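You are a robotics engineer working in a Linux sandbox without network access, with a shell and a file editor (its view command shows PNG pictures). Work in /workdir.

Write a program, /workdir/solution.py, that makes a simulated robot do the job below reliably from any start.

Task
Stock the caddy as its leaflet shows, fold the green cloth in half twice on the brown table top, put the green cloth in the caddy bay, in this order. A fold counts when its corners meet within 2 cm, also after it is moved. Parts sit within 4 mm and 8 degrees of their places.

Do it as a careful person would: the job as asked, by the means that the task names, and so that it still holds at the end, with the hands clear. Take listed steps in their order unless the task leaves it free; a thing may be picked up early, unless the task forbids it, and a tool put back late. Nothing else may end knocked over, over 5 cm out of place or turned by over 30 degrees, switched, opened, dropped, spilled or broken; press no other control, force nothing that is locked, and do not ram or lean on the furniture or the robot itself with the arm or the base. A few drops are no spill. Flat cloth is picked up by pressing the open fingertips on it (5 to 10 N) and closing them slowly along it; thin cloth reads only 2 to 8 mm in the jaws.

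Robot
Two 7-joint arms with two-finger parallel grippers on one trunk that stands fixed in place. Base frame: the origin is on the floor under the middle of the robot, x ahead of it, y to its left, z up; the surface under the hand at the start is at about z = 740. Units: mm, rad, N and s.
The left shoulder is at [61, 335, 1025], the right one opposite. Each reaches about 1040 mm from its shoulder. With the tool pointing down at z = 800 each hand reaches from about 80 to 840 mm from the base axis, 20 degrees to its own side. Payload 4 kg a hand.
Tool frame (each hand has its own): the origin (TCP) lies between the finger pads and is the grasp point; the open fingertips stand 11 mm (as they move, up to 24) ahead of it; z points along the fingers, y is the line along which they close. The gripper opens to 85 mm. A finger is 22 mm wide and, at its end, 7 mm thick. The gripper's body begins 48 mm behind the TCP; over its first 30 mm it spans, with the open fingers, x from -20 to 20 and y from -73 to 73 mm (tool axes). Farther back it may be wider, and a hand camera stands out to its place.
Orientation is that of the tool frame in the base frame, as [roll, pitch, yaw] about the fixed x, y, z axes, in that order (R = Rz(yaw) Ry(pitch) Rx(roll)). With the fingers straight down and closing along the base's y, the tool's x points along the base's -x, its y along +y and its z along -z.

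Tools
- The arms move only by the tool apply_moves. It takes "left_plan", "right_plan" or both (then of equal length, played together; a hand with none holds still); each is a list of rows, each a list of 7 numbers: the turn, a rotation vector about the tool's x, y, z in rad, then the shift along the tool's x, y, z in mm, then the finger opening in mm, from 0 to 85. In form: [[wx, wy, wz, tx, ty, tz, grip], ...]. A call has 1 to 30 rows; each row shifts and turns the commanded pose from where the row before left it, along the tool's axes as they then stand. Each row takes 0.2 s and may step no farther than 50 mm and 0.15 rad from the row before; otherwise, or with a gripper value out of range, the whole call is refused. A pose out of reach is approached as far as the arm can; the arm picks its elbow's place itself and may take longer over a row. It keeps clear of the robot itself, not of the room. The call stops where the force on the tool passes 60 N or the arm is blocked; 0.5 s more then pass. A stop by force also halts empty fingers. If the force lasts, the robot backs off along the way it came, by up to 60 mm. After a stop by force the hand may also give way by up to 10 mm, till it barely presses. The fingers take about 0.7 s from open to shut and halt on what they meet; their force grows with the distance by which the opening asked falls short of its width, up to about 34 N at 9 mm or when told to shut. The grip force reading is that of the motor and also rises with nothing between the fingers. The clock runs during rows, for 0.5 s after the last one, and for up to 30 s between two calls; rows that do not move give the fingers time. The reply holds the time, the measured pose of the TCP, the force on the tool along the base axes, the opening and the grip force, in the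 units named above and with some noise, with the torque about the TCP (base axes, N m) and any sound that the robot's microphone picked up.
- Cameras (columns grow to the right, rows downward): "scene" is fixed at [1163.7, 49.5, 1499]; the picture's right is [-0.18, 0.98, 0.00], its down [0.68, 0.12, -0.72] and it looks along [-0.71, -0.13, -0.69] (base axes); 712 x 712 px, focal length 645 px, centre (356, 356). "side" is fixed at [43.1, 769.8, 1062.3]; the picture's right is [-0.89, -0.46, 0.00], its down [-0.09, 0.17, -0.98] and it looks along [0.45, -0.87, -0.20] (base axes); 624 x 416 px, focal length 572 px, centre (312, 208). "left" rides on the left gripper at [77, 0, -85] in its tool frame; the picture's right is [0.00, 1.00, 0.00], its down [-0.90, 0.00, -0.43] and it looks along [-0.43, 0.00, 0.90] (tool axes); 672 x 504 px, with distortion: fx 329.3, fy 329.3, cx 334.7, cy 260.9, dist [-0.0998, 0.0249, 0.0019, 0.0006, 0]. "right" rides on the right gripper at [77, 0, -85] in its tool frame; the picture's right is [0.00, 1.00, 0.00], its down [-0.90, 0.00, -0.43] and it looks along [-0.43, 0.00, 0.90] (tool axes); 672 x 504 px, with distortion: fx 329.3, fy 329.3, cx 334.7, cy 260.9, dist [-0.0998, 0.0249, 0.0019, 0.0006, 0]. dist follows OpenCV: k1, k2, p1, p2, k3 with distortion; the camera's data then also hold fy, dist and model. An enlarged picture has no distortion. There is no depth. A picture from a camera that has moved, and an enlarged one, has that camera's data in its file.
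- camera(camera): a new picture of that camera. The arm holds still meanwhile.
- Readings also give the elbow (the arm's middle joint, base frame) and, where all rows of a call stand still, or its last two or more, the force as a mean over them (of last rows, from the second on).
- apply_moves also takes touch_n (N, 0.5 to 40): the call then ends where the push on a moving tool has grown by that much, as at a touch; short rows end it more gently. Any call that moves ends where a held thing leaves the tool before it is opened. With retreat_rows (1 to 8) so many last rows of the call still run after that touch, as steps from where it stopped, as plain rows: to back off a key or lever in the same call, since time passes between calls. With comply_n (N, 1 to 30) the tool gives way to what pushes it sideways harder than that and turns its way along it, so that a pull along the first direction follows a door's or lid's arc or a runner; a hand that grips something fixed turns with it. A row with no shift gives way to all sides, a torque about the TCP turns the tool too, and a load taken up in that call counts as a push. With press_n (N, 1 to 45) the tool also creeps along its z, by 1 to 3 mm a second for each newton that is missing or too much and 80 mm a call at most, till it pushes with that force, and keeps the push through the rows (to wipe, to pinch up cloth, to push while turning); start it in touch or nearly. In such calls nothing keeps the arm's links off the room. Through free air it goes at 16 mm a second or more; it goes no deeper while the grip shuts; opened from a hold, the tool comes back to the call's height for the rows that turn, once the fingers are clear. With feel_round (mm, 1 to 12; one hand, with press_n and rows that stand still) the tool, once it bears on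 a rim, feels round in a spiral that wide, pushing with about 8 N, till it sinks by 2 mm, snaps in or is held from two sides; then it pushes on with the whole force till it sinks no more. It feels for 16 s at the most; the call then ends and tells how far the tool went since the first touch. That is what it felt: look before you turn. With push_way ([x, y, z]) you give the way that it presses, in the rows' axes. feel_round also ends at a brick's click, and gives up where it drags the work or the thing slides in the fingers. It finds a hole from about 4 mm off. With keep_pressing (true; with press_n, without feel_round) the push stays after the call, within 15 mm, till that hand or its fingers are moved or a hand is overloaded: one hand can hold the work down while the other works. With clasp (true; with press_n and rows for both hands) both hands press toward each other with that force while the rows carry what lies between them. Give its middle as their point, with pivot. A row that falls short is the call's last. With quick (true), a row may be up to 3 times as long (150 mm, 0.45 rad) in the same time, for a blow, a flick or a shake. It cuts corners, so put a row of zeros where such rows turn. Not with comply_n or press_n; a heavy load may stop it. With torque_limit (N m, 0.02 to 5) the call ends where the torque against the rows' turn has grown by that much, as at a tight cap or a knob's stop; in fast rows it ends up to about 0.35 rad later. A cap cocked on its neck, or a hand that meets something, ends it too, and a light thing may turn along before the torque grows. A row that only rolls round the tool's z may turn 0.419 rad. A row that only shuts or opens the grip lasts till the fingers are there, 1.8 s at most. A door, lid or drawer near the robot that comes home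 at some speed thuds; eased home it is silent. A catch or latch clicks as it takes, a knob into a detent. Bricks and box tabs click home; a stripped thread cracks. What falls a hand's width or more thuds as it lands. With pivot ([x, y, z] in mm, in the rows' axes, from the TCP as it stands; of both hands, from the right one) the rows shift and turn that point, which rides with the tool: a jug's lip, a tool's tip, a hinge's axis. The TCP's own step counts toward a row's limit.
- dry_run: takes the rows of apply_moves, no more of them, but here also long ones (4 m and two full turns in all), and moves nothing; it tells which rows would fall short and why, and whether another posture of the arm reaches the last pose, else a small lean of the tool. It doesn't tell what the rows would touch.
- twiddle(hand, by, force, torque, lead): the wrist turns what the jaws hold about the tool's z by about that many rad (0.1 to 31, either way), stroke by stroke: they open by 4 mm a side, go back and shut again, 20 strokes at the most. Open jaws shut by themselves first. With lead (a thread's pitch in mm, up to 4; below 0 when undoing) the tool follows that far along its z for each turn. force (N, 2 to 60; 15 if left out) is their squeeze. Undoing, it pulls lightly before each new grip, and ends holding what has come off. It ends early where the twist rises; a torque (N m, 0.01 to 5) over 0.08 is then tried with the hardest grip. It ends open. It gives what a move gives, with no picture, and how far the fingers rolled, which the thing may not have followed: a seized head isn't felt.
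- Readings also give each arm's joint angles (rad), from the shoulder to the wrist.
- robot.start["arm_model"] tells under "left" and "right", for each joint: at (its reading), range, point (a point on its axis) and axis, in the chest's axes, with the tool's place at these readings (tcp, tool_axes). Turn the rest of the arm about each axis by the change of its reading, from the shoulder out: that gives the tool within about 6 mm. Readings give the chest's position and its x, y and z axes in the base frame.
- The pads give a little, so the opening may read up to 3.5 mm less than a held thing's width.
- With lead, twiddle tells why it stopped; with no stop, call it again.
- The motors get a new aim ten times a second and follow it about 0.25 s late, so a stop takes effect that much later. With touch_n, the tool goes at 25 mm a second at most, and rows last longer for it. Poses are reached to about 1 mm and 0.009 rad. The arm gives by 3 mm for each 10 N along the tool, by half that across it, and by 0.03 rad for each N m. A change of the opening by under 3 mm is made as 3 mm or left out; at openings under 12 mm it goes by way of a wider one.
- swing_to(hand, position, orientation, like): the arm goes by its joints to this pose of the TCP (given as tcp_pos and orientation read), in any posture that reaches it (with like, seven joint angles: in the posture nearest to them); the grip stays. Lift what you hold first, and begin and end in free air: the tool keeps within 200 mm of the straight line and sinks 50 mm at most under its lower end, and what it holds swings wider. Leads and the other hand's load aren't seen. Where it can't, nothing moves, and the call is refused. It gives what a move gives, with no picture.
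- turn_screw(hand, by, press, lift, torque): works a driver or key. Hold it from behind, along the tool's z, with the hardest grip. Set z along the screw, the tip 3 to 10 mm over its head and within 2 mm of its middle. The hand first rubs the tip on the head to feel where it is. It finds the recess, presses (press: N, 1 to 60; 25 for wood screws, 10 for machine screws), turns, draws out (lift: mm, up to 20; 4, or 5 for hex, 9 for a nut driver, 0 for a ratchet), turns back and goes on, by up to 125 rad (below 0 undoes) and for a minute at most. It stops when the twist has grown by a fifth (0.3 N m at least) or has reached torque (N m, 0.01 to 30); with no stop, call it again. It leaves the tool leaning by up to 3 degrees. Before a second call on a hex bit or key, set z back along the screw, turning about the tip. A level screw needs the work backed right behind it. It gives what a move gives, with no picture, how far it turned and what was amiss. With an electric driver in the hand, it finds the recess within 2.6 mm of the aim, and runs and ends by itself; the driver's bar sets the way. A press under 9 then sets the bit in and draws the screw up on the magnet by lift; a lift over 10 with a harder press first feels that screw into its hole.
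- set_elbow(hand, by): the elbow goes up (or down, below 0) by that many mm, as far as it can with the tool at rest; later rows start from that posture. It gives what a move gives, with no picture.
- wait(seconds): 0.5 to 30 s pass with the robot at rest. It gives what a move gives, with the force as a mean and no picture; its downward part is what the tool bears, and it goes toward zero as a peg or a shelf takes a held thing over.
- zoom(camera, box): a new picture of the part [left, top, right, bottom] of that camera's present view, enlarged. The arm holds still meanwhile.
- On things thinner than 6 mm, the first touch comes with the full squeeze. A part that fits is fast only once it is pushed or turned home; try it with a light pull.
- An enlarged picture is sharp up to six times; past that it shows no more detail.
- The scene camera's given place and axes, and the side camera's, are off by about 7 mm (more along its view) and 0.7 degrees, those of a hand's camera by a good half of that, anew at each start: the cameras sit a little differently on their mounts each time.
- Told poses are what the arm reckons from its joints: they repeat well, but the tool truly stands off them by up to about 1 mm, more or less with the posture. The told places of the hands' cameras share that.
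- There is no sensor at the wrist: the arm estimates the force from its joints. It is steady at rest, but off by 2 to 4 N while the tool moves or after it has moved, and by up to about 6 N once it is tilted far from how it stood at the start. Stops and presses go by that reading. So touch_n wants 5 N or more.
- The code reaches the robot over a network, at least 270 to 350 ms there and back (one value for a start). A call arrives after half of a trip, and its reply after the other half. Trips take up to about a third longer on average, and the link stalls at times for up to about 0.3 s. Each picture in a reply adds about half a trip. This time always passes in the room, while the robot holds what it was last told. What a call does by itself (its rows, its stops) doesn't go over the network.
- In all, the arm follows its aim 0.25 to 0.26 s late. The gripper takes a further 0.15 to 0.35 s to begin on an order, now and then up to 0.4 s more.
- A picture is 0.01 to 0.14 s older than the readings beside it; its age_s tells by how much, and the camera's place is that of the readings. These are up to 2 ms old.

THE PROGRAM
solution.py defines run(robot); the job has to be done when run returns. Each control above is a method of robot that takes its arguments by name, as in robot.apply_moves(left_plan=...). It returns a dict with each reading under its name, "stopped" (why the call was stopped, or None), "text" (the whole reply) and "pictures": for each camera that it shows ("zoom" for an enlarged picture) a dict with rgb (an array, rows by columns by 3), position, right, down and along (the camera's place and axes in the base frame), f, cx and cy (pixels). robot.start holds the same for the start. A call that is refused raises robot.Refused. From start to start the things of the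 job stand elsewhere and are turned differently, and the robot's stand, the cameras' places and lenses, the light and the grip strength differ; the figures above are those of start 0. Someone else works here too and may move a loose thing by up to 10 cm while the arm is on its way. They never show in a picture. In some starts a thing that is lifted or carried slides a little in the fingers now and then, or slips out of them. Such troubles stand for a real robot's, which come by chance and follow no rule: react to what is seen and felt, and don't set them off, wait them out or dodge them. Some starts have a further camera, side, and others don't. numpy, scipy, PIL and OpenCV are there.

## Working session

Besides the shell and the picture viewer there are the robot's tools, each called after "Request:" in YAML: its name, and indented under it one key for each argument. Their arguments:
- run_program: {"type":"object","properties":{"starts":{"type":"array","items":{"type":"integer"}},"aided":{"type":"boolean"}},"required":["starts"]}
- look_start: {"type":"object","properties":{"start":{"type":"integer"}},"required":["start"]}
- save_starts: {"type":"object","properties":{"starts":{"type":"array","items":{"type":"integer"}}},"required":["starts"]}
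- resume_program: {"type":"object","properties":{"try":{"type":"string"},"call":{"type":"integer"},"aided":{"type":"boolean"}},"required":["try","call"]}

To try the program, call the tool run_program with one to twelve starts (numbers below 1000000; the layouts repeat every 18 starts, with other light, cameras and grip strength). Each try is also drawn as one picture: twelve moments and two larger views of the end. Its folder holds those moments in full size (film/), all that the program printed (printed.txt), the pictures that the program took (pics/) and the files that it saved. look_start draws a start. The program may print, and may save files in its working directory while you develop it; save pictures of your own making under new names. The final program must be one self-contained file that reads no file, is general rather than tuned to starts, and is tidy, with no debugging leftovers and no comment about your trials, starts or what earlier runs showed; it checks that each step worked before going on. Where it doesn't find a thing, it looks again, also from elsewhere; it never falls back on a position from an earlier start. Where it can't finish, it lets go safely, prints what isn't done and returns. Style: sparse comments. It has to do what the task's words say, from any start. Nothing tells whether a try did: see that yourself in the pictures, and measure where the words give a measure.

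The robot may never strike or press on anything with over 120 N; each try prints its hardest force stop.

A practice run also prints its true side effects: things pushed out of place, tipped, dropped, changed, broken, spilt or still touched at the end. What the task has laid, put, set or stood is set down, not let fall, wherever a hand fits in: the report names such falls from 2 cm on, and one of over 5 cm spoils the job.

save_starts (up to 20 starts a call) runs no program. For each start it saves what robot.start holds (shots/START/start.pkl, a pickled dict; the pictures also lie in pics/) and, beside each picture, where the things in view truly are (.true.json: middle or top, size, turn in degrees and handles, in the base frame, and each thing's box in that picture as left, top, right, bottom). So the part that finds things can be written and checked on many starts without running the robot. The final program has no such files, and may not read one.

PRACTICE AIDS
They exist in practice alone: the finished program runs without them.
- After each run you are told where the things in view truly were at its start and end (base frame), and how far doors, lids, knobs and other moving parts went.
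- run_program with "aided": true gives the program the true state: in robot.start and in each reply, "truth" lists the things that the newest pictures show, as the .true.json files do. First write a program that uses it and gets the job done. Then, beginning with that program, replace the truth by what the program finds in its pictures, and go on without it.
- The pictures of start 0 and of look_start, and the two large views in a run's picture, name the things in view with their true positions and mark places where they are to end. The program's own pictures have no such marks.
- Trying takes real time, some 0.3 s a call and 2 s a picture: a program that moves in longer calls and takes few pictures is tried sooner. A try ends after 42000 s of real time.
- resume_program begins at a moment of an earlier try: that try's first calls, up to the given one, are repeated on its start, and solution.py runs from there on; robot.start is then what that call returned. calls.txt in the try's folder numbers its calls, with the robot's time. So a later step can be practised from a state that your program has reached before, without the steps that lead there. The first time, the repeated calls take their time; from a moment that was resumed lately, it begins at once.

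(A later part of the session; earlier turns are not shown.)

```bash
cd /workdir; cat src/f_stock.py
```

```text
# ---------------------------------------------------------------- stocking

def hand_points(grip):
    """Points on the outside of the fingers, the gripper and its camera, in the tool frame."""
    tip, half = tip_reach(grip), grip / 2
    points = [(x * wide, y * side, z) for x in (-1, 0, 1) for y in (-1, 1) for wide, side, z in (
        (11, half, tip), (11, half + 8, tip), (11, half + 11, tip - 18), (12, half + 16, tip - 35), (16, half + 27, tip - 48),
        (20, 63 + grip / 8, -52), (20, 63 + grip / 8, -80), (20, 30, -48))]
    points += [(*p[:2], z) for p in 45 * ring(12) for z in (-80, -120)]
    points += [(x, y, -72) for x in (45, 65, 95) for y in (-46, -23, 0, 23, 46)]
    return np.array(points, float)


def clearance(points, posts):
    """Least distance of the points from upright cylinders (place, radius, top)."""
    return min([np.maximum(np.hypot(*(points[:, :2] - place[:2]).T) - radius, points[:, 2] - top).min()
                for place, radius, top in posts] + [99.0])


def upright_tilt(axis):
    """How far the hand leans, away from its camera, when a part with this axis in the tool frame is upright."""
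    return np.arctan2(axis[0], -axis[2])


def resting_tilt(axis):
    """The tilt at which the hand sets such a part down: upright if it can lean that far, else lying."""
    if abs(axis[1]) > 0.7:
        return 0.0
    tilt = upright_tilt(axis)
    return tilt if abs(tilt) < 0.7 else wrap(tilt + np.pi / 2, np.pi)


class Stocking:
    """Finds the caddy and the parts and seats them, with the right hand. `held` is (foot, axis) in the tool frame."""

    def __init__(self, rig):
        self.rig, self.arm, self.parts = rig, rig.right, leaflet_parts()
        self.caddy, self.held, self.span, self.misses = None, None, 0, 0

    def views_round(self, place):
        turns = (-1, 0, 1) if self.arm.pose()[3] < np.pi else (1, 0, -1)
        return [self.arm.look_at(place - 35 * k * Y, np.pi + k * np.pi / 2, 400) for k in turns]

    def survey(self):
        """Finds the caddy and the parts beside it, and sets the hand camera's mount by the caddy."""
        arm = self.arm
        views = self.rig.start_views()
        older = [view for view in views if view.mount is arm.mount]
        guess = spot_caddy(older) or spot_caddy(views)
        arm.swing(arm.vantage(guess.centre if guess else arm.position, np.pi, 400))
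        for attempt in range(4):
            views = self.views_round((guess.centre if guess else at((560, -300 + 150 * attempt), 0)) + 95 * Y)
            guess = spot_caddy(views)
            self.caddy = guess and fit_caddy(guess, views + older, (14, 8, 4, 3), arm.mount)
            if self.caddy:
                self.spot_parts(views)
                return
            arm.mount[:], older = 0, []
            guess = guess or spot_caddy(self.rig.fixed_views())
        raise Failed('the caddy was not found')

    def refit(self, views, guess=None):
        """Sharpens the caddy's place; tells whether the pictures show it where it was, or where guessed."""
        covers = [part.body(part.foot, part.axis, 3) for part in self.parts if part.foot is not None]
        caddy = fit_caddy(guess or self.caddy, views, (14, 8, 4, 3) if guess else (5, 3, 2), covers=covers)
        note('  caddy', caddy and caddy.point(-127, 0, 0) - self.caddy.point(-127, 0, 0))  #dev
        if caddy:
            self.caddy = caddy
            for part in self.parts:
                part.foot = caddy.point(*part.seat) if part.seated else part.foot
        return caddy is not None

    def find_caddy(self):
        for offset in (0, 150 * Y, -150 * Y):
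            views = self.views_round(self.caddy.centre + offset)
            if self.refit(views, spot_caddy(views)):
                return
        raise Failed('the caddy was not found again')

    def spot_parts(self, views):
        """Notes where the pictures show the parts that are still loose; gives those."""
        poses = {part: spot_part(views, part, self.caddy.floor) for part in self.parts if not part.seated}
        for part, pose in poses.items():
            part.foot, part.axis = pose or (part.foot, part.axis)
            told(self.rig, part, pose and pose[0], f'spot {pose and pose[1]}')  #dev
        return [part for part, pose in poses.items() if pose]

    def find(self, part):
        """Looks for the part where it was last seen, and then over the rest of the table."""
        places = [self.caddy.centre + offset for offset in (150 * Y, 0, 330 * Y, -200 * Y)]
        for place in places if part.foot is None else [part.foot, *places]:
            views = self.views_round(place)
            self.refit(views)
            if part in self.spot_parts(views):
                return
        raise Failed(f'the {part.name} was not found')

    def posts(self, but):
        """What stands on the table and on the caddy."""
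        posts = [(self.caddy.point(*Caddy.PEG, 0), 8, Caddy.PEG_TOP)]
        for part in self.parts:
            if part is not but and part.foot is not None:
                top = part.body(part.foot, part.axis)[:, 2].max()
                posts += [(part.foot + k * part.height * part.axis, part.radius, top) for k in (0, 0.5, 1)]
        return posts

    def room(self, part, position, yaw, lean, grip):
        """How much room the hand has in this pose."""
        points = position + hand_points(grip) @ attitude(yaw, lean).T
        own = self.caddy.own(points)
        outside = (abs(own[:, :2]) - Caddy.HALF).max(1)
        inside = np.min([own[:, 0] - Caddy.BAY[0], Caddy.BAY[1] - own[:, 0], Caddy.BAY[2] - abs(own[:, 1])], 0)
        above = 2 * (own[:, 2] - np.where(own[:, 0] < Caddy.BAY[0] - 8, Caddy.BLOCK, Caddy.RIM))
        # The leaflet may stand right behind a far part, leaning back.
        behind = max(part.body(part.foot, part.axis, 8)[:, 0].max(), self.caddy.centre[0] + Caddy.HALF[0] + 20)
        return min(clearance(points, self.posts(part)), np.max([outside, inside, above], 0).min(),
                   (behind + 0.4 * (points[:, 2] - TABLE) - points[:, 0]).min())

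    def grasps(self, part):
        """Ways to take the part: the TCP's place, the yaw, the tilt and the span between the jaws."""
        across = 2 * part.radius
        if part.standing:
            for yaw, tilt in product(np.arange(24) * np.pi / 12, np.arange(-4, 5) * 0.15):
                yield part.foot + Z * (part.hold + tip_reach(across) * np.cos(tilt) + 11 * abs(tilt)), yaw, tilt, across
            return
        ways = list(product(range(0, 4, 1 if part.axis[2] < 0.25 else 2), np.arange(-2, 3) * 0.25, (0, -1, 1)))
        # To stand a lying part up the hand leans far over its top, and there is room for that only toward the right.
        for quarter, tilt, shift in ways + [(0, 0.95, 0)] * bool(part.axis[1] < -0.8):
            yaw, span = angle_of(part.axis) + quarter * np.pi / 2, part.height if quarter % 2 else across
            along = attitude(yaw, tilt * heading(yaw))[:, 2]
            tip = part.foot + part.axis * part.height / 2 + 8 * along + shift * (4 if quarter % 2 else 9) * heading(yaw)
            tip[2] = max(tip[2], part.body(part.foot, part.axis)[:, 2].min() + 5 + 11 * np.sin(abs(tilt)))
            yield tip - tip_reach(span) * along, yaw, tilt, span

    def best_grasp(self, part):
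        """The one with most room, or None. The hand leans only as far as the reach asks, or to stand the part up."""
        options = []
        for position, yaw, tilt, span in self.grasps(part):
            lean = tilt * heading(yaw)
            axis = part.axis @ attitude(yaw, lean)
            if self.arm.reaches(position + 60 * Z, yaw, lean) and -0.65 < resting_tilt(axis) < 0.9:
                room = self.room(part, position, yaw, lean, min(span + 18, 85))
                stands = -axis[2] > 0.78 and room > 4
                turn = abs(self.arm.roll(position, yaw, lean) - np.pi)
                merit = min(room, 20) + 40 * stands - 25 * abs(tilt) - 12 * (span == part.height) - turn
                options += [(merit, position, yaw, tilt, span)] * bool(room > 3)
        note('  grasp merit', options and round(max(o[0] for o in options)))  #dev
        return max(options, key=lambda o: o[0])[1:] if options else None

    def nudge(self, part):
        """Draws the part away from the caddy's walls with the shut fingertips on top of it."""
        arm, caddy, middle = self.arm, self.caddy, part.foot + 0.45 * part.height * part.axis
        own, top = caddy.own(middle)[:2], middle[2] + (0.55 * part.height if part.standing else part.radius)
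        out = own - np.clip(own, np.negative(Caddy.HALF), Caddy.HALF)
        way = unit(caddy.axes[:, :2] @ out if out.any() else at(caddy.bay - middle, 0))
        above = at(middle, top + tip_reach(0) + 12)
        yaws = [yaw for yaw in angle_of(way) + np.arange(4) * np.pi / 2 if arm.reaches(above + 50 * Z, yaw)]
        if not yaws:
            raise Failed(f'the {part.name} is out of reach')
        yaw = max(yaws, key=lambda a: min(self.room(part, above - 12 * Z, a, LEVEL, 0), 6) + 9 * abs(heading(a) @ way))
        arm.fly(above, yaw, grip=0)
        arm.go(dict(by=-20 * Z), touch_n=6, step=3)
        note('nudge', arm.position - above, arm.read('contact_force'), way)  #dev
        arm.go(dict(by=22 * way), dict(by=40 * Z), step=5)

    def seat_yaw(self, part):
        """The yaw with most room at the part's seat."""
        options = []
        for yaw in self.caddy.pose[2] + np.arange(0, 2 * np.pi, np.pi / 8):
            lean = upright_tilt(self.held[1]) * heading(yaw)
            position = self.caddy.point(*part.seat) - attitude(yaw, lean) @ self.held[0]
            if self.arm.reaches(position + 80 * Z, yaw, lean):
                room = self.room(part, position, yaw, lean, 2 * part.radius + 14)
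                inward = -heading(yaw) @ unit(self.caddy.centre - at(position, 0))
                options.append((min(room, 18) + 3 * inward - abs(self.arm.roll(position, yaw, lean) - np.pi), yaw))
        if not options:
            raise Mishap(f'the seat of the {part.name} is out of reach')
        return max(options)[1]

    def measure(self, view, part, reaches):
        """Sharpens the part's place; tells whether the picture shows it there."""
        mark = part.foot + part.mark_middle * part.axis

        def placing(x):
            axis = rotation(x[2] * Z) @ part.axis
            return mark + at(x, 0) - part.mark_middle * axis, axis

        # A mark that is about as long as it is wide tells nothing of the direction.
        swing = 0.01 if abs(part.mark[2] - part.mark[1] - 2 * part.mark[0]) > 20 else 1e-4
        foot, axis, agree = fit_part(view, part, placing, np.array([2, 2, swing]) * reaches[0], reaches)
        told(self.rig, part, foot, f'measure {agree:.2f} {evidence(view, part, foot, axis):.2f}')  #dev
        if agree > 0.3:
            part.foot, part.axis = foot, axis
        return agree > 0.3 and evidence(view, part, foot, axis) > 0.3

    def pick(self, part, position, yaw, tilt, span):
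        arm, self.span = self.arm, span
        lean, middle = tilt * heading(yaw), part.height / 2
        offset = position - part.foot - middle * part.axis
        above = Z * (part.body(part.foot, part.axis)[:, 2].max() + 18 + tip_reach(self.span) - position[2])
        arm.fly(arm.pulled_in(at(position, CRUISE), lean), yaw, lean, grip=min(self.span + 18, 85))
        for reaches in ((9, 5, 2.5), (4, 2.5, 1.5)):
            if not self.measure(arm.look(), part, reaches):
                raise Mishap(f'the {part.name} is not where it was')
            position = part.foot + middle * part.axis + offset
            arm.go(dict(to=position + above))
        if arm.go(dict(to=position + above - 10 * Z), dict(to=position), touch_n=12):
            raise Mishap(f'the hand met something on its way to the {part.name}')
        arm.go(dict(grip=self.span - 12), rest=2)
        note('grip', part.name, arm.width, arm.read('finger_force'), 'tilt', round(tilt, 2), 'yaw', round(yaw, 2))  #dev
        if not self.holding():
            raise Mishap(f'the {part.name} is not in the jaws')
        view = arm.look()
        self.measure(view, part, (3, 2, 1.5))
        self.note_held(view, part)

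    def holding(self):
        return abs(self.arm.width - self.span + 1) < 5

    def note_held(self, view, part):
        self.held = (part.foot - self.arm.position) @ self.arm.axes, part.axis @ self.arm.axes
        part.in_camera = view.local(part.foot), part.axis @ view.pose()[1]

    def in_hand(self, view, part):
        """Notes how the part now sits in the jaws: as before, unless the picture clearly shows that it slid."""
        if not self.holding():
            raise Mishap(f'the {part.name} slipped')
        (eye, axes), grasp, across = view.pose(), self.arm.position, self.arm.axes[:, 1]
        foot, axis = eye + axes @ part.in_camera[0], axes @ part.in_camera[1]

        def fit(sunk, tipped):
            def placing(x):
                turn = rotation((tipped + x[2]) * across)
                return grasp + turn @ (foot - grasp) - (sunk + x[0]) * Z + x[1] * np.cross(across, Z), turn @ axis
            return fit_part(view, part, placing, np.array([4, 3, 0.05]), (3, 2, 1.5))

        now = fit(0, 0)
        for tips in ([0], np.arange(-3, 4) * 0.1):
            if now[2] < 0.7:
                best = max((fit(sunk, tipped) for sunk in range(0, 21, 3) for tipped in tips),
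                           key=lambda f: f[2] - np.linalg.norm(f[0] - foot) / 200)
                now = best if best[2] > now[2] + 0.15 else now
        note('  in hand', (now[0] - foot) @ self.arm.axes, 57 * (now[1] - axis), round(now[2], 2), self.arm.width)  #dev
        part.foot, part.axis = now[:2] if now[2] > 0.7 and np.linalg.norm(now[0] - foot) > 2 else (foot, axis)
        told(self.rig, part, part.foot, 'held')  #dev
        self.note_held(view, part)

    def ground(self, part, points):
        """The height of what stands at or close to each of these places."""
        over_caddy = (abs(self.caddy.own(points)[..., :2]) < np.add(Caddy.HALF, 12)).all(-1)
        heights = np.where(over_caddy, Caddy.RIM, TABLE)
        for place, radius, top in self.posts(part):
            heights = np.maximum(heights, top * (np.linalg.norm((points - place)[..., :2], axis=-1) < radius + 11))
        return heights

    def carry(self, part, foot, yaw, tilt):
        """Takes the held part's foot to that place by the lowest way: straight, or round by the bay."""
        arm, lean = self.arm, tilt * heading(yaw)
        start = arm.pose()
        end = arm.changed(start, dict(to=foot - attitude(yaw, lean) @ self.held[0], yaw=yaw, lean=lean))
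        core = np.linspace(self.held[0], self.held[0] + part.height * self.held[1], 5)
        points, shares = np.r_[hand_points(self.span), part.body(*self.held), core], np.linspace(0, 1, 41)[:, None]

        def route(bow, turned):
            poses = start + (end - start) * np.where(np.arange(8) < 3, shares, np.minimum(shares / turned, 1))
            poses[:, :3] += bow * np.sin(np.pi * shares ** 1.5) * self.caddy.axes[:, 0]
            way = np.array([at(p, 0) + points @ attitude(p[3], p[4:7]).T for p in poses])
            poses[:, 2] = maximum_filter1d((self.ground(part, way) + 9 - way[..., 2]).max(1), 9)
            return poses[::4]

        def cost(poses):
            legs = np.diff(poses, axis=0)
            rows = np.maximum(np.linalg.norm(legs[:, :3], axis=1) / 35, np.linalg.norm(legs[:, 3:7], axis=1) / 0.14)
            reached = all(arm.reaches(p[:3], p[3], p[4:7]) for p in poses[1:-1])
            return not reached, rows @ (poses[1:, 2] - TABLE - np.linalg.norm(self.held[0]) + 10) ** 2

        poses = min((route(*way) for way in product((0, 40, 80, 120), (0.5, 1))), key=cost)
        note('  route', *(poses[:, 2] - TABLE - np.linalg.norm(self.held[0])).astype(int))  #dev
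        arm.go(*[dict(to=p[:3], yaw=p[3], lean=p[4:7]) for p in (*poses, end)], step=35)

    def line_up(self, part):
        """Brings the part over its seat, until a picture shows both as they were thought to be."""
        for _ in range(5):
            held, above = self.held, self.caddy.point(*part.seat[:2], max(part.entry + 12, Caddy.RIM + 12))
            self.carry(part, above, self.seat_yaw(part), upright_tilt(held[1]))
            view = self.arm.look()
            self.in_hand(view, part)
            if not self.refit([view]):
                self.find_caddy()
            elif np.linalg.norm(self.held[0] - held[0]) < 4 and abs(upright_tilt(self.held[1]) - upright_tilt(held[1])) < 0.07:
                return
        raise Mishap(f'the {part.name} could not be lined up with its seat')

    def insert(self, part):
        arm, seat = self.arm, self.caddy.point(*part.seat)
        goal, depth = seat - arm.axes @ self.held[0], part.entry - seat[2]
        arm.go(dict(to=goal + Z * (depth + 5)))
        touched = arm.go(dict(to=goal + Z * (depth + 3)), dict(to=goal), touch_n=8, step=4)
        note('  down', touched, arm.position - goal, arm.read('contact_force'))  #dev
        if touched and arm.position[2] - goal[2] > 5:
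            self.rig.play({arm: [[0] * 6 + [arm.grip]] * 3}, press_n=10, feel_round=3, push_way=(-Z @ arm.axes).tolist())
            note('  felt', arm.position - goal)  #dev
        return arm.position[2] - goal[2] < min(depth - 4, 12)

    def release(self, part):
        part.foot, part.axis = self.arm.position + self.arm.axes @ self.held[0], self.arm.axes @ self.held[1]
        self.held = None
        self.arm.go(dict(grip=min(self.span + 12, 85)))
        self.arm.go(dict(by=Z * (part.height - part.hold + 25)))

    def set_in_bay(self, part):
        """Sets the held part down in the bay: upright if it can be, else lying with its top toward the right."""
        middle, tilt = self.caddy.bay, resting_tilt(self.held[1])
        axes = {yaw: attitude(yaw, tilt * heading(yaw)) @ self.held[1] for yaw in np.pi * np.array([1.5, 1.25, 1, 0.75, 0.5])}
        yaw = min(axes, key=lambda a: (not self.arm.reaches(middle + 90 * Z, a, tilt * heading(a)), round(2 * axes[a][1])))
        foot = middle - at(part.height / 2 * axes[yaw], part.body(np.zeros(3), axes[yaw])[:, 2].min())
        self.carry(part, foot + 40 * Z, yaw, tilt)
        self.arm.go(dict(by=-20 * Z))
        self.arm.go(dict(by=-24 * Z), touch_n=7, step=4)
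        self.release(part)

    def sits(self, view, part):
        self.refit([view])
        seat = self.caddy.point(*part.seat)
        foot, _, agree = fit_part(view, part, lambda x: (seat + x, Z), np.array([4, 4, 0.7]), (3, 2, 1.5))
        told(self.rig, part, foot, f'sits {agree:.2f} {foot - seat}')  #dev
        return agree > 0.4 and dist(foot, seat) < 4 and abs(foot[2] - seat[2]) < 6

    def advance(self, part):
        """One round with the part: stands it up if it has fallen over, else seats it. Tells whether it then sits."""
        if dist(part.foot, self.caddy.point(*part.seat)) < 10:
            if self.sits(self.arm.look_at(part.foot, self.caddy.pose[2] + np.pi, 240), part):
                return True
        grasp = self.best_grasp(part)
        self.misses += 1
        if grasp is None or self.misses % 3 == 0:
            self.nudge(part)
            return False
        self.pick(part, *grasp)
        self.misses = 0
        if not part.standing:
            self.set_in_bay(part)
            return False
        for _ in range(3):
            self.line_up(part)
            if self.insert(part):
                self.release(part)
                return self.sits(self.arm.look(), part)
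        raise Mishap(f'the {part.name} does not go into its seat')

    def let_go(self, part):
        """Frees the hand after a mishap; a part that it still holds is set down first."""
        if self.held is not None and self.holding():
            self.set_in_bay(part)
        self.held = None
        self.arm.go(dict(grip=min(self.span + 18, 85)))

    def stock(self, part):
        for attempt in range(14):
            try:
                if attempt or part.foot is None:
                    self.let_go(part)
                    self.find(part)
                if self.advance(part):
                    part.seated, part.foot, part.axis = True, self.caddy.point(*part.seat), Z
                    return
            except Mishap as mishap:
                note('MISHAP', mishap)  #dev
                self.arm.look(); self.rig.fixed_views()  #dev
                continue
        self.let_go(part)
        raise Failed(f'the {part.name} could not be seated')
```

```bash
cd /workdir; cat src/b_view.py src/c_caddy.py; cat dev/lg.py dev/ab.py dev/t27.py dev/t29.py; ls runs | head -80
```

```text
# ---------------------------------------------------------------- pictures

# Colours, told by log(red / green), log(blue / green) and the log of the brightness against the picture's median.
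TONES = {
    'red': lambda a, b, light: (a + b > 0.24) & (a > 0.4),
    'yellow': lambda a, b, light: (2 * a + b < -0.08) & (a > -0.08) & (b < -0.22),
    'grey': lambda a, b, light: (b - a > -0.3) & (b - a < 0.2) & (b > -0.2) & (a > -0.13) & (light < 0.05),
    'blue': lambda a, b, light: (b - a > 0.27) & (b > 0.08),
    'green': lambda a, b, light: (a < -0.04) & (a + b < -0.17),
}
CONTRASTS = {'red': (1, -1.75, 0.75), 'yellow': (-0.6, 1.5, -1), 'grey': (-1, 0, 1), 'blue': (-1, 0, 1)}
MOUNT_SPREAD = np.array([3, 3, 7, 0.005, 0.005, 0.005])


class View:
    """A picture with its camera. `mount` is the camera's shift and turn from its told place."""

    def __init__(self, picture, mount=None, grip=None):
        self.rgb = picture['rgb'].astype(np.float32)
        self.told = np.array(picture['position'], float)
        self.axes = np.array([picture['right'], picture['down'], picture['along']], float).T
        self.focal = np.array([picture['f'], picture.get('fy', picture['f'])], float)
        self.centre = np.array([picture['cx'], picture['cy']], float)
        self.lens = np.array(picture.get('dist', np.zeros(5)), float)
        self.mount = np.zeros(6) if mount is None else mount
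        self.clear = np.pad(np.ones(np.subtract(self.rgb.shape[:2], 4), bool), 2)
        if grip is not None:
            self.clear &= ~self.fingers(grip)
        r, g, b = np.log(cv2.GaussianBlur(self.rgb, (0, 0), 0.8) + 4).transpose(2, 0, 1)
        self.hues, self.shades, self.tones = (r - g, b - g, g - np.median(g)), 40 * np.log(self.rgb + 10), {}

    def pose(self, mount=None):
        mount = self.mount if mount is None else mount
        return self.told + self.axes @ mount[:3], self.axes @ rotation(mount[3:])

    @property
    def eye(self):
        return self.pose()[0]

    def local(self, points):
        eye, axes = self.pose()
        return (np.asarray(points, float) - eye) @ axes

    def project(self, points):
        d = self.local(points)
        depth = np.maximum(d[..., 2], 1.0)
        x, y = d[..., 0] / depth, d[..., 1] / depth
        k1, k2, p1, p2, k3 = self.lens
        r = np.minimum(x * x + y * y, 3.0)
        x, y = x * k + 2 * p1 * x * y + p2 * (r + 2 * x * x), y * k + p1 * (r + 2 * y * y) + 2 * p2 * x * y
        return np.stack([x, y], -1) * self.focal + self.centre

    def ray(self, pixel):
        """The point one unit ahead of the camera, in its frame, that this pixel shows."""
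        matrix = np.array([[self.focal[0], 0, self.centre[0]], [0, self.focal[1], self.centre[1]], [0, 0, 1]])
        return np.append(cv2.undistortPoints(np.array([[pixel]], float), matrix, self.lens), 1.0)

    def sample(self, points, image=None):
        """The picture's values at a two-dimensional array of points."""
        uv = np.clip(self.project(points) - 0.5, -9, 9999).astype(np.float32)
        return cv2.remap(self.rgb if image is None else image, uv, None, cv2.INTER_LINEAR,
                         borderMode=cv2.BORDER_REPLICATE)

    def fingers(self, grip):
        """Mask of the pixels in which a hand camera sees the fingers, with some margin."""
        v, u = np.indices(self.rgb.shape[:2])
        right, down = (u - self.centre[0]) / self.focal[0], (v - self.centre[1]) / self.focal[1]
        right, down = (1 - self.lens[0] * (right ** 2 + down ** 2)) * np.array([right, down])
        inward, mask = np.maximum(0.902 * down + 0.431, 1e-6), False
        for gap in (64, 77, 90):
            y, z = abs(right) * gap / inward, (0.902 - 0.431 * down) * gap / inward - 85
            outer = grip / 2 + np.interp(z, [-45, -38, -10, 10], [70, 44, 30, 19])
            mask = mask | (z < tip_reach(grip) + 3) & (y > grip / 2 - 4) & (y < outer)
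        return mask

    def shows(self, points):
        """Which points lie in the picture and not behind the hand's own fingers."""
        uv = np.clip(np.nan_to_num(self.project(points)), 0, np.subtract(self.clear.shape[::-1], 1)).astype(int)
        return self.clear[uv[..., 1], uv[..., 0]]

    def hull(self, points):
        return cv2.convexHull(self.project(points).astype(np.float32))

    def hidden(self, points, covers):
        """Which points fall within the picture of one of these convex bodies, each given by points."""
        hulls = [self.hull(cover) for cover in covers]
        return np.array([any(cv2.pointPolygonTest(hull, tuple(pixel), False) > 0 for hull in hulls)
                         for pixel in self.project(points)])

    def lift(self, local, z, mount=None):
        """Where the rays through points in the camera's frame meet the height z."""
        eye, axes = self.pose(mount)
        rays = local @ axes.T
        return eye + rays * ((z - eye[2]) / rays[..., 2])[..., None]

    def tone(self, name):
        """Mask of the pixels that have the named colour."""
        if name not in self.tones:
            self.tones[name] = TONES[name](*self.hues).astype(np.float32)
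        return self.tones[name]

    def contrast(self, name):
        """A grey picture in which the named colour is bright against what surrounds it."""
        return self.rgb @ np.array(CONTRASTS[name], np.float32)

    def edges(self, points, normals, image, reach, least):
        """Finds along each normal where a grey `image` falls, or a colour one changes, most steeply.

        Gives the hits and which of them are sound."""
        def fall(a, b):
            return a - b if image.ndim == 2 else np.linalg.norm(a - b, axis=-1)

        steps = np.linspace(-reach, reach, 41)
        line = points[:, None] + steps[:, None] * normals[:, None]
        values = cv2.GaussianBlur(self.sample(line, image), (9, 1), 1.6)
        slope = fall(values[:, :-2], values[:, 2:])
        best = np.clip(np.argmax(slope, 1), 1, 37)
        rows = np.arange(len(points))
        before, peak, after = (slope[rows, best + k] for k in (-1, 0, 1))
        nudge = np.clip((after - before) / (2 * np.maximum(2 * peak - before - after, 1e-6)), -1, 1)
        hits = points + ((best + nudge - 19) * reach / 20)[:, None] * normals
        drop = fall(values[rows, np.maximum(best - 7, 0)], values[rows, np.minimum(best + 9, 40)])
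        return hits, (drop > least) & (best > 1) & (best < 37) & self.shows(hits)


def grid(low, high, pitch, z):
    """Points of a level grid, indexed [x, y]."""
    x, y = np.meshgrid(np.arange(low[0], high[0], pitch), np.arange(low[1], high[1], pitch), indexing='ij')
    return np.stack([x, y, np.full(x.shape, float(z))], -1)


# ---------------------------------------------------------------- the caddy

class Caddy:
    """The caddy's place. Its own x runs from the block with the holes toward the bay."""
    HALF = (162.5, 100.0)
    BAY = (-86.8, 157.0, 94.4)
    FLOOR, BLOCK, RIM, PEG_TOP = 746.0, 762.0, 770.0, 807.0
    HOLES = ((-127.6, 60.1, 24.4), (-127.6, -62.0, 15.5))
    PEG = (-127.3, -6.0)

    def __init__(self, x, y, turn):
        self.pose = np.array([x, y, turn], float)
        self.centre = np.array([x, y, 0.0])
        self.axes = rotation([0, 0, turn])

    def point(self, x, y, z):
        return self.centre + self.axes @ [x, y, z]

    def own(self, points):
        return (np.asarray(points) - self.centre) @ self.axes

    @property
    def bay(self):
        return self.point((self.BAY[0] + self.BAY[1]) / 2, 0, self.FLOOR)

    def floor(self, point):
        """The height of what bears a thing at this place."""
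        own = self.own(point)
        if max(abs(own[:2]) / self.HALF) > 1:
            return TABLE
        sunk = own[0] > self.BAY[0] or any(dist(own, hole) < hole[2] - 8 for hole in self.HOLES)
        return self.FLOOR if sunk else self.BLOCK

    def outline(self, view):
        """Points on the border of the blue paint as the camera sees it, with their outward normals."""
        (length, width), (near, far, inner) = self.HALF, self.BAY
        sides = [((-length, -85), (-length, 85), (-1, 0), self.BLOCK), ((length, -85), (length, 85), (1, 0), self.RIM),
                 ((near, -70), (near, 70), (1, 0), self.RIM), ((far, -70), (far, 70), (-1, 0), self.RIM)]
        for s in (1, -1):
            sides += [((-75, s * width), (150, s * width), (0, s), self.RIM),
                      ((-155, s * width), (-105, s * width), (0, s), self.BLOCK),
                      ((-65, s * inner), (135, s * inner), (0, -s), self.RIM)]
        rows = [[*p, *n, top, self.FLOOR] for a, b, n, top in sides for p in np.linspace(a, b, 12)]
        rows += [[x + r * n[0], y + r * n[1], -n[0], -n[1], self.BLOCK, self.BLOCK]
                 for x, y, r in self.HOLES for n in ring(32)]
        rows = np.array(rows)
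        points, normals = rows[:, :2] @ self.axes.T[:2] + self.centre, rows[:, 2:4] @ self.axes.T[:2]
        facing = ((view.told - points) * normals).sum(1) > 0
        points[:, 2] = np.where(facing, rows[:, 5], rows[:, 4])
        return points + normals * view.local(points)[:, 2:] * 0.2 / view.focal[0], normals


def spot_caddy(views):
    """Matches the caddy's plan against the blue in the pictures."""
    cells = grid((200, -750), (1050, 600), 4, 764)
    blue = sum(v.sample(cells, v.tone('blue')) * v.shows(cells) for v in views).astype(np.float32)
    patch = grid((-216, -216), (217, 217), 4, 0)
    best = (0, None)
    for turn in np.arange(0, 2 * np.pi, 0.06):
        x, y = np.moveaxis(Caddy(0, 0, turn).own(patch)[..., :2], -1, 0)
        outside = np.maximum(abs(x) - Caddy.HALF[0], abs(y) - Caddy.HALF[1])
        paint = (outside < 4) & ((outside > -11) | (x < Caddy.BAY[0]))
        kernel = paint - 0.6 * (~paint & (outside < 22))
        score = cv2.filter2D(blue, -1, (kernel / paint.sum()).astype(np.float32), borderType=cv2.BORDER_CONSTANT)
        k = np.unravel_index(np.argmax(score), score.shape)
        if score[k] > best[0]:
            best = (score[k], Caddy(*cells[k][:2], turn))
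    return best[1] if best[0] > 0.3 else None


def fit_caddy(caddy, views, reaches, mount=None, covers=()):
    """Snaps the caddy to the pictures' edges, and with it the camera's `mount` if given. None if it won't fit."""
    free = 3 if mount is None else 9
    images = [v.contrast('blue') for v in views]
    for reach in reaches:
        found, expected = [], 0
        for view, image in zip(views, images):
            points, normals = caddy.outline(view)
            shown = view.shows(points) & ~view.hidden(points, covers)
            hits, sound = view.edges(points, normals, image, reach, 18)
            sound &= shown
            expected += ((normals[shown] @ caddy.axes)[:, :2] ** 2).sum(0)
            found.append((view, view.local(hits[sound]), caddy.own(points[sound]), normals[sound] @ caddy.axes))
        if sum(len(f[1]) for f in found) < 20:
            return None

        def misses(x):
            trial, shift = Caddy(*x[:3]), None if mount is None else x[3:]
            return np.concatenate([((trial.own(v.lift(rays, p[:, 2], shift)) - p) * n).sum(1)
                                   for v, rays, p, n in found] + [x[3:] / MOUNT_SPREAD[:free - 3]] * 4)

        start = caddy.pose if mount is None else np.r_[caddy.pose, mount]
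        fit = least_squares(misses, start, loss='cauchy', f_scale=reach / 6,
                            x_scale=np.r_[3, 3, 0.02, MOUNT_SPREAD][:free])
        caddy = Caddy(*fit.x[:3])
        if mount is not None:
            mount[:] = fit.x[3:]
    normals = np.concatenate([f[3] for f in found])
    agreeing = (normals[abs(fit.fun[:len(normals)]) < 1.2, :2] ** 2).sum(0)
    return caddy if np.all(agreeing > np.maximum(0.55 * expected, 4)) else None


import sys,glob,re,ast,numpy as np
# compact log view: corner 0 absolute, the others relative to it when close; max gap
tags=sys.argv[2].split(',') if len(sys.argv)>2 else None
for r in sorted(glob.glob(f'runs/{sys.argv[1]}*'),key=lambda s:int(s.split('start')[1])):
    if len(sys.argv)>3 and r.split('start')[1] not in sys.argv[3].split(','): continue
    L=open(r+'/log.txt').read().splitlines()
    print('==',r.split('start')[1],*[l[4:] for l in L if l.startswith('VAR')],'w:',*[l.split(' w ')[1].split()[0] for l in L if l.startswith('pinch ')])
    for l in L:
        m=re.match(r'(\w+) (\[\[.*\]\]) \[(.*?)\] (\S+) (\S+)',l)
        if m and (not tags or m[1] in tags):
            C=np.array(ast.literal_eval(m[2])); G=list(map(int,m[3].split()))
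            if m[1]=='fold1': print('  fold1',*(C[1]-C[0])[:2],'/',*(C[2]-C[3])[:2]); continue
            z=C[:,2].min(); C[:,2]-=z; C[:,:2]-=np.median(C[:,:2],0).astype(int)
            print('  ',m[1],' '.join(','.join(map(str,c if c[2]>6 else c[:2])) for c in C),'|',max(G),max(round(np.linalg.norm((a-b)[:2])) for a in C for b in C))
        elif l.startswith('ERR'): print('  ',l[:70])
import sys,glob,re,ast,numpy as np
# absolute motion of the corners between two tags
run,a,b=sys.argv[1:4]
for r in sorted(glob.glob(f'runs/{run}*'),key=lambda s:int(s.split('start')[1])):
    L=open(r+'/log.txt').read().splitlines(); D={}
    for l in L:
        m=re.match(r'(\w+) (\[\[.*\]\])',l)
        if m: D[m[1]]=np.array(ast.literal_eval(m[2]))
    P=[l for l in L if l.startswith('pinch ')][-2:]
    if a in D and b in D: print(r.split('start')[1],' '.join('%d,%d'%tuple(d[:2]) for d in D[b]-D[a]),'|',*[re.sub(r' +',' ',p[6:]) for p in P] if len(sys.argv)>4 else '')
import sys; sys.path.insert(0,'dev')
from data import *
rows=[]
for r in sys.argv[1:]:
    F=sorted(glob.glob(f'runs/{r}/pics/*.png'))[-5:]; F=[F[0],F[2],F[3],F[4]]
    rows.append(np.hstack([cv2.resize(cv2.imread(f)[:440,60:612] if 'zoom' not in f else cv2.imread(f),(390,310),interpolation=cv2.INTER_AREA) for f in F]))
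cv2.imwrite('dev/a.png',np.vstack(rows))
# kinematic mock of the cloth part: checks reach and hand-hand distance for all layouts
import sys; sys.path.insert(0,'dev')
from data import *
g=src(); notes=[]; g.update(note=lambda *a:notes.append(a),gaps=lambda *a:None,peek=lambda *a:None,true_corners=lambda r:np.zeros((4,3))); globals().update(g)
class Rb: pass
def mock(rig,stat):
    def play(plans,**o):
        for k in range(len(next(iter(plans.values())))):
            P={}
            for arm,rows in plans.items():
                r=np.array(rows[k]); A=arm.axes; p=arm.position+A@r[3:6]; A=A@rotation(r[:3]); arm.grip=r[6]
                rig.reading[f'{arm.name}_tcp_pos']=p; rig.reading[f'{arm.name}_orientation']=Rotation.from_matrix(A).as_euler('xyz')
                yaw,lean=yaw_and_lean(A); stat[arm.name]=max(stat.get(arm.name,0),np.linalg.norm(arm.to_wrist(p,lean)))
                stat['roll']=min(stat.get('roll',9),np.pi-abs(arm.roll(p,yaw,lean)-np.pi))
            pts=[a.position+np.r_[hand_points(a.grip),[(*q[:2],z) for q in 46*ring(12) for z in range(-140,-330,-30)]]@a.axes.T for a in (rig.left,rig.right)]
            stat['gap']=min(stat.get('gap',999),np.linalg.norm(pts[0][:,None]-pts[1],axis=-1).min())
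            stat['parts']=min(stat.get('parts',999),clearance(np.r_[pts[0],pts[1]],stat['posts']))
    rig.play=play
for i in range(18):
    r=Rb(); r.start=start(i); rig=Rig(r); rig.reading=dict(rig.reading); T=truth(i); c=T['blue caddy']; cad=Caddy(*c['centre'][:2],np.radians(c['yaw']+90))
    J=Folding(rig,cad); C=np.array(T['green cloth']['own_corners']); L,R=rig.left,rig.right
    ends={L:C[2:].mean(0),R:C[:2].mean(0)}; ac=unit(ends[L]-ends[R]); grips={L:ends[L]-32*ac,R:ends[R]+32*ac}
    out,crease=J.plan_first_fold(grips,min(C[:,0].min(),cad.centre[0]-162.5)+15)
    stat=dict(posts=[(cad.point(*p.seat),p.radius,p.seat[2]+p.height) for p in leaflet_parts()]); mock(rig,stat)
    for a in (L,R): rig.reading[f'{a.name}_tcp_pos']=a.home; rig.reading[f'{a.name}_orientation']=Rotation.from_matrix(attitude(np.pi)).as_euler('xyz'); a.look=lambda:None
    class S:
        centre=at(crease+76*J.away+91*J.left,744)
        def turn(s): return J.turn
        def edge(s,o,w): return o+91*w
        def unmoved(s,*a): return True
    notes.clear(); J.stow(S()); del stat['posts']
    print(i,'turn %.0f'%np.degrees(J.turn),'out',round(out,1),(crease-cad.bay)@rotation(J.turn*Z)[:,:2],[n[1] for n in notes if n[0]=='  tilt'][0],{k:round(float(v),1) for k,v in stat.items()})
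002_start16
003_start6
004_start10
004_start12
004_start6
005_start6
006_start10
006_start12
006_start6
007_start0
007_start10
007_start12
007_start6
007_start7
007_start8
008_start0
008_start10
008_start12
008_start6
008_start7
008_start8
009_start0
009_start10
009_start11
009_start12
009_start13
009_start16
009_start17
009_start2
009_start3
009_start4
009_start6
009_start8
010_start0
010_start10
010_start11
010_start12
010_start13
010_start17
010_start2
010_start3
010_start4
010_start6
010_start8
010_start9
012_start18
012_start19
012_start20
012_start21
012_start22
012_start24
012_start26
012_start27
012_start29
012_start30
012_start32
012_start34
013_start37
013_start38
013_start39
013_start40
013_start41
013_start43
013_start45
013_start48
013_start49
013_start50
013_start51
013_start53
014_start54
014_start55
014_start56
014_start57
014_start58
014_start59
014_start60
014_start62
014_start64
014_start65
014_start68
```

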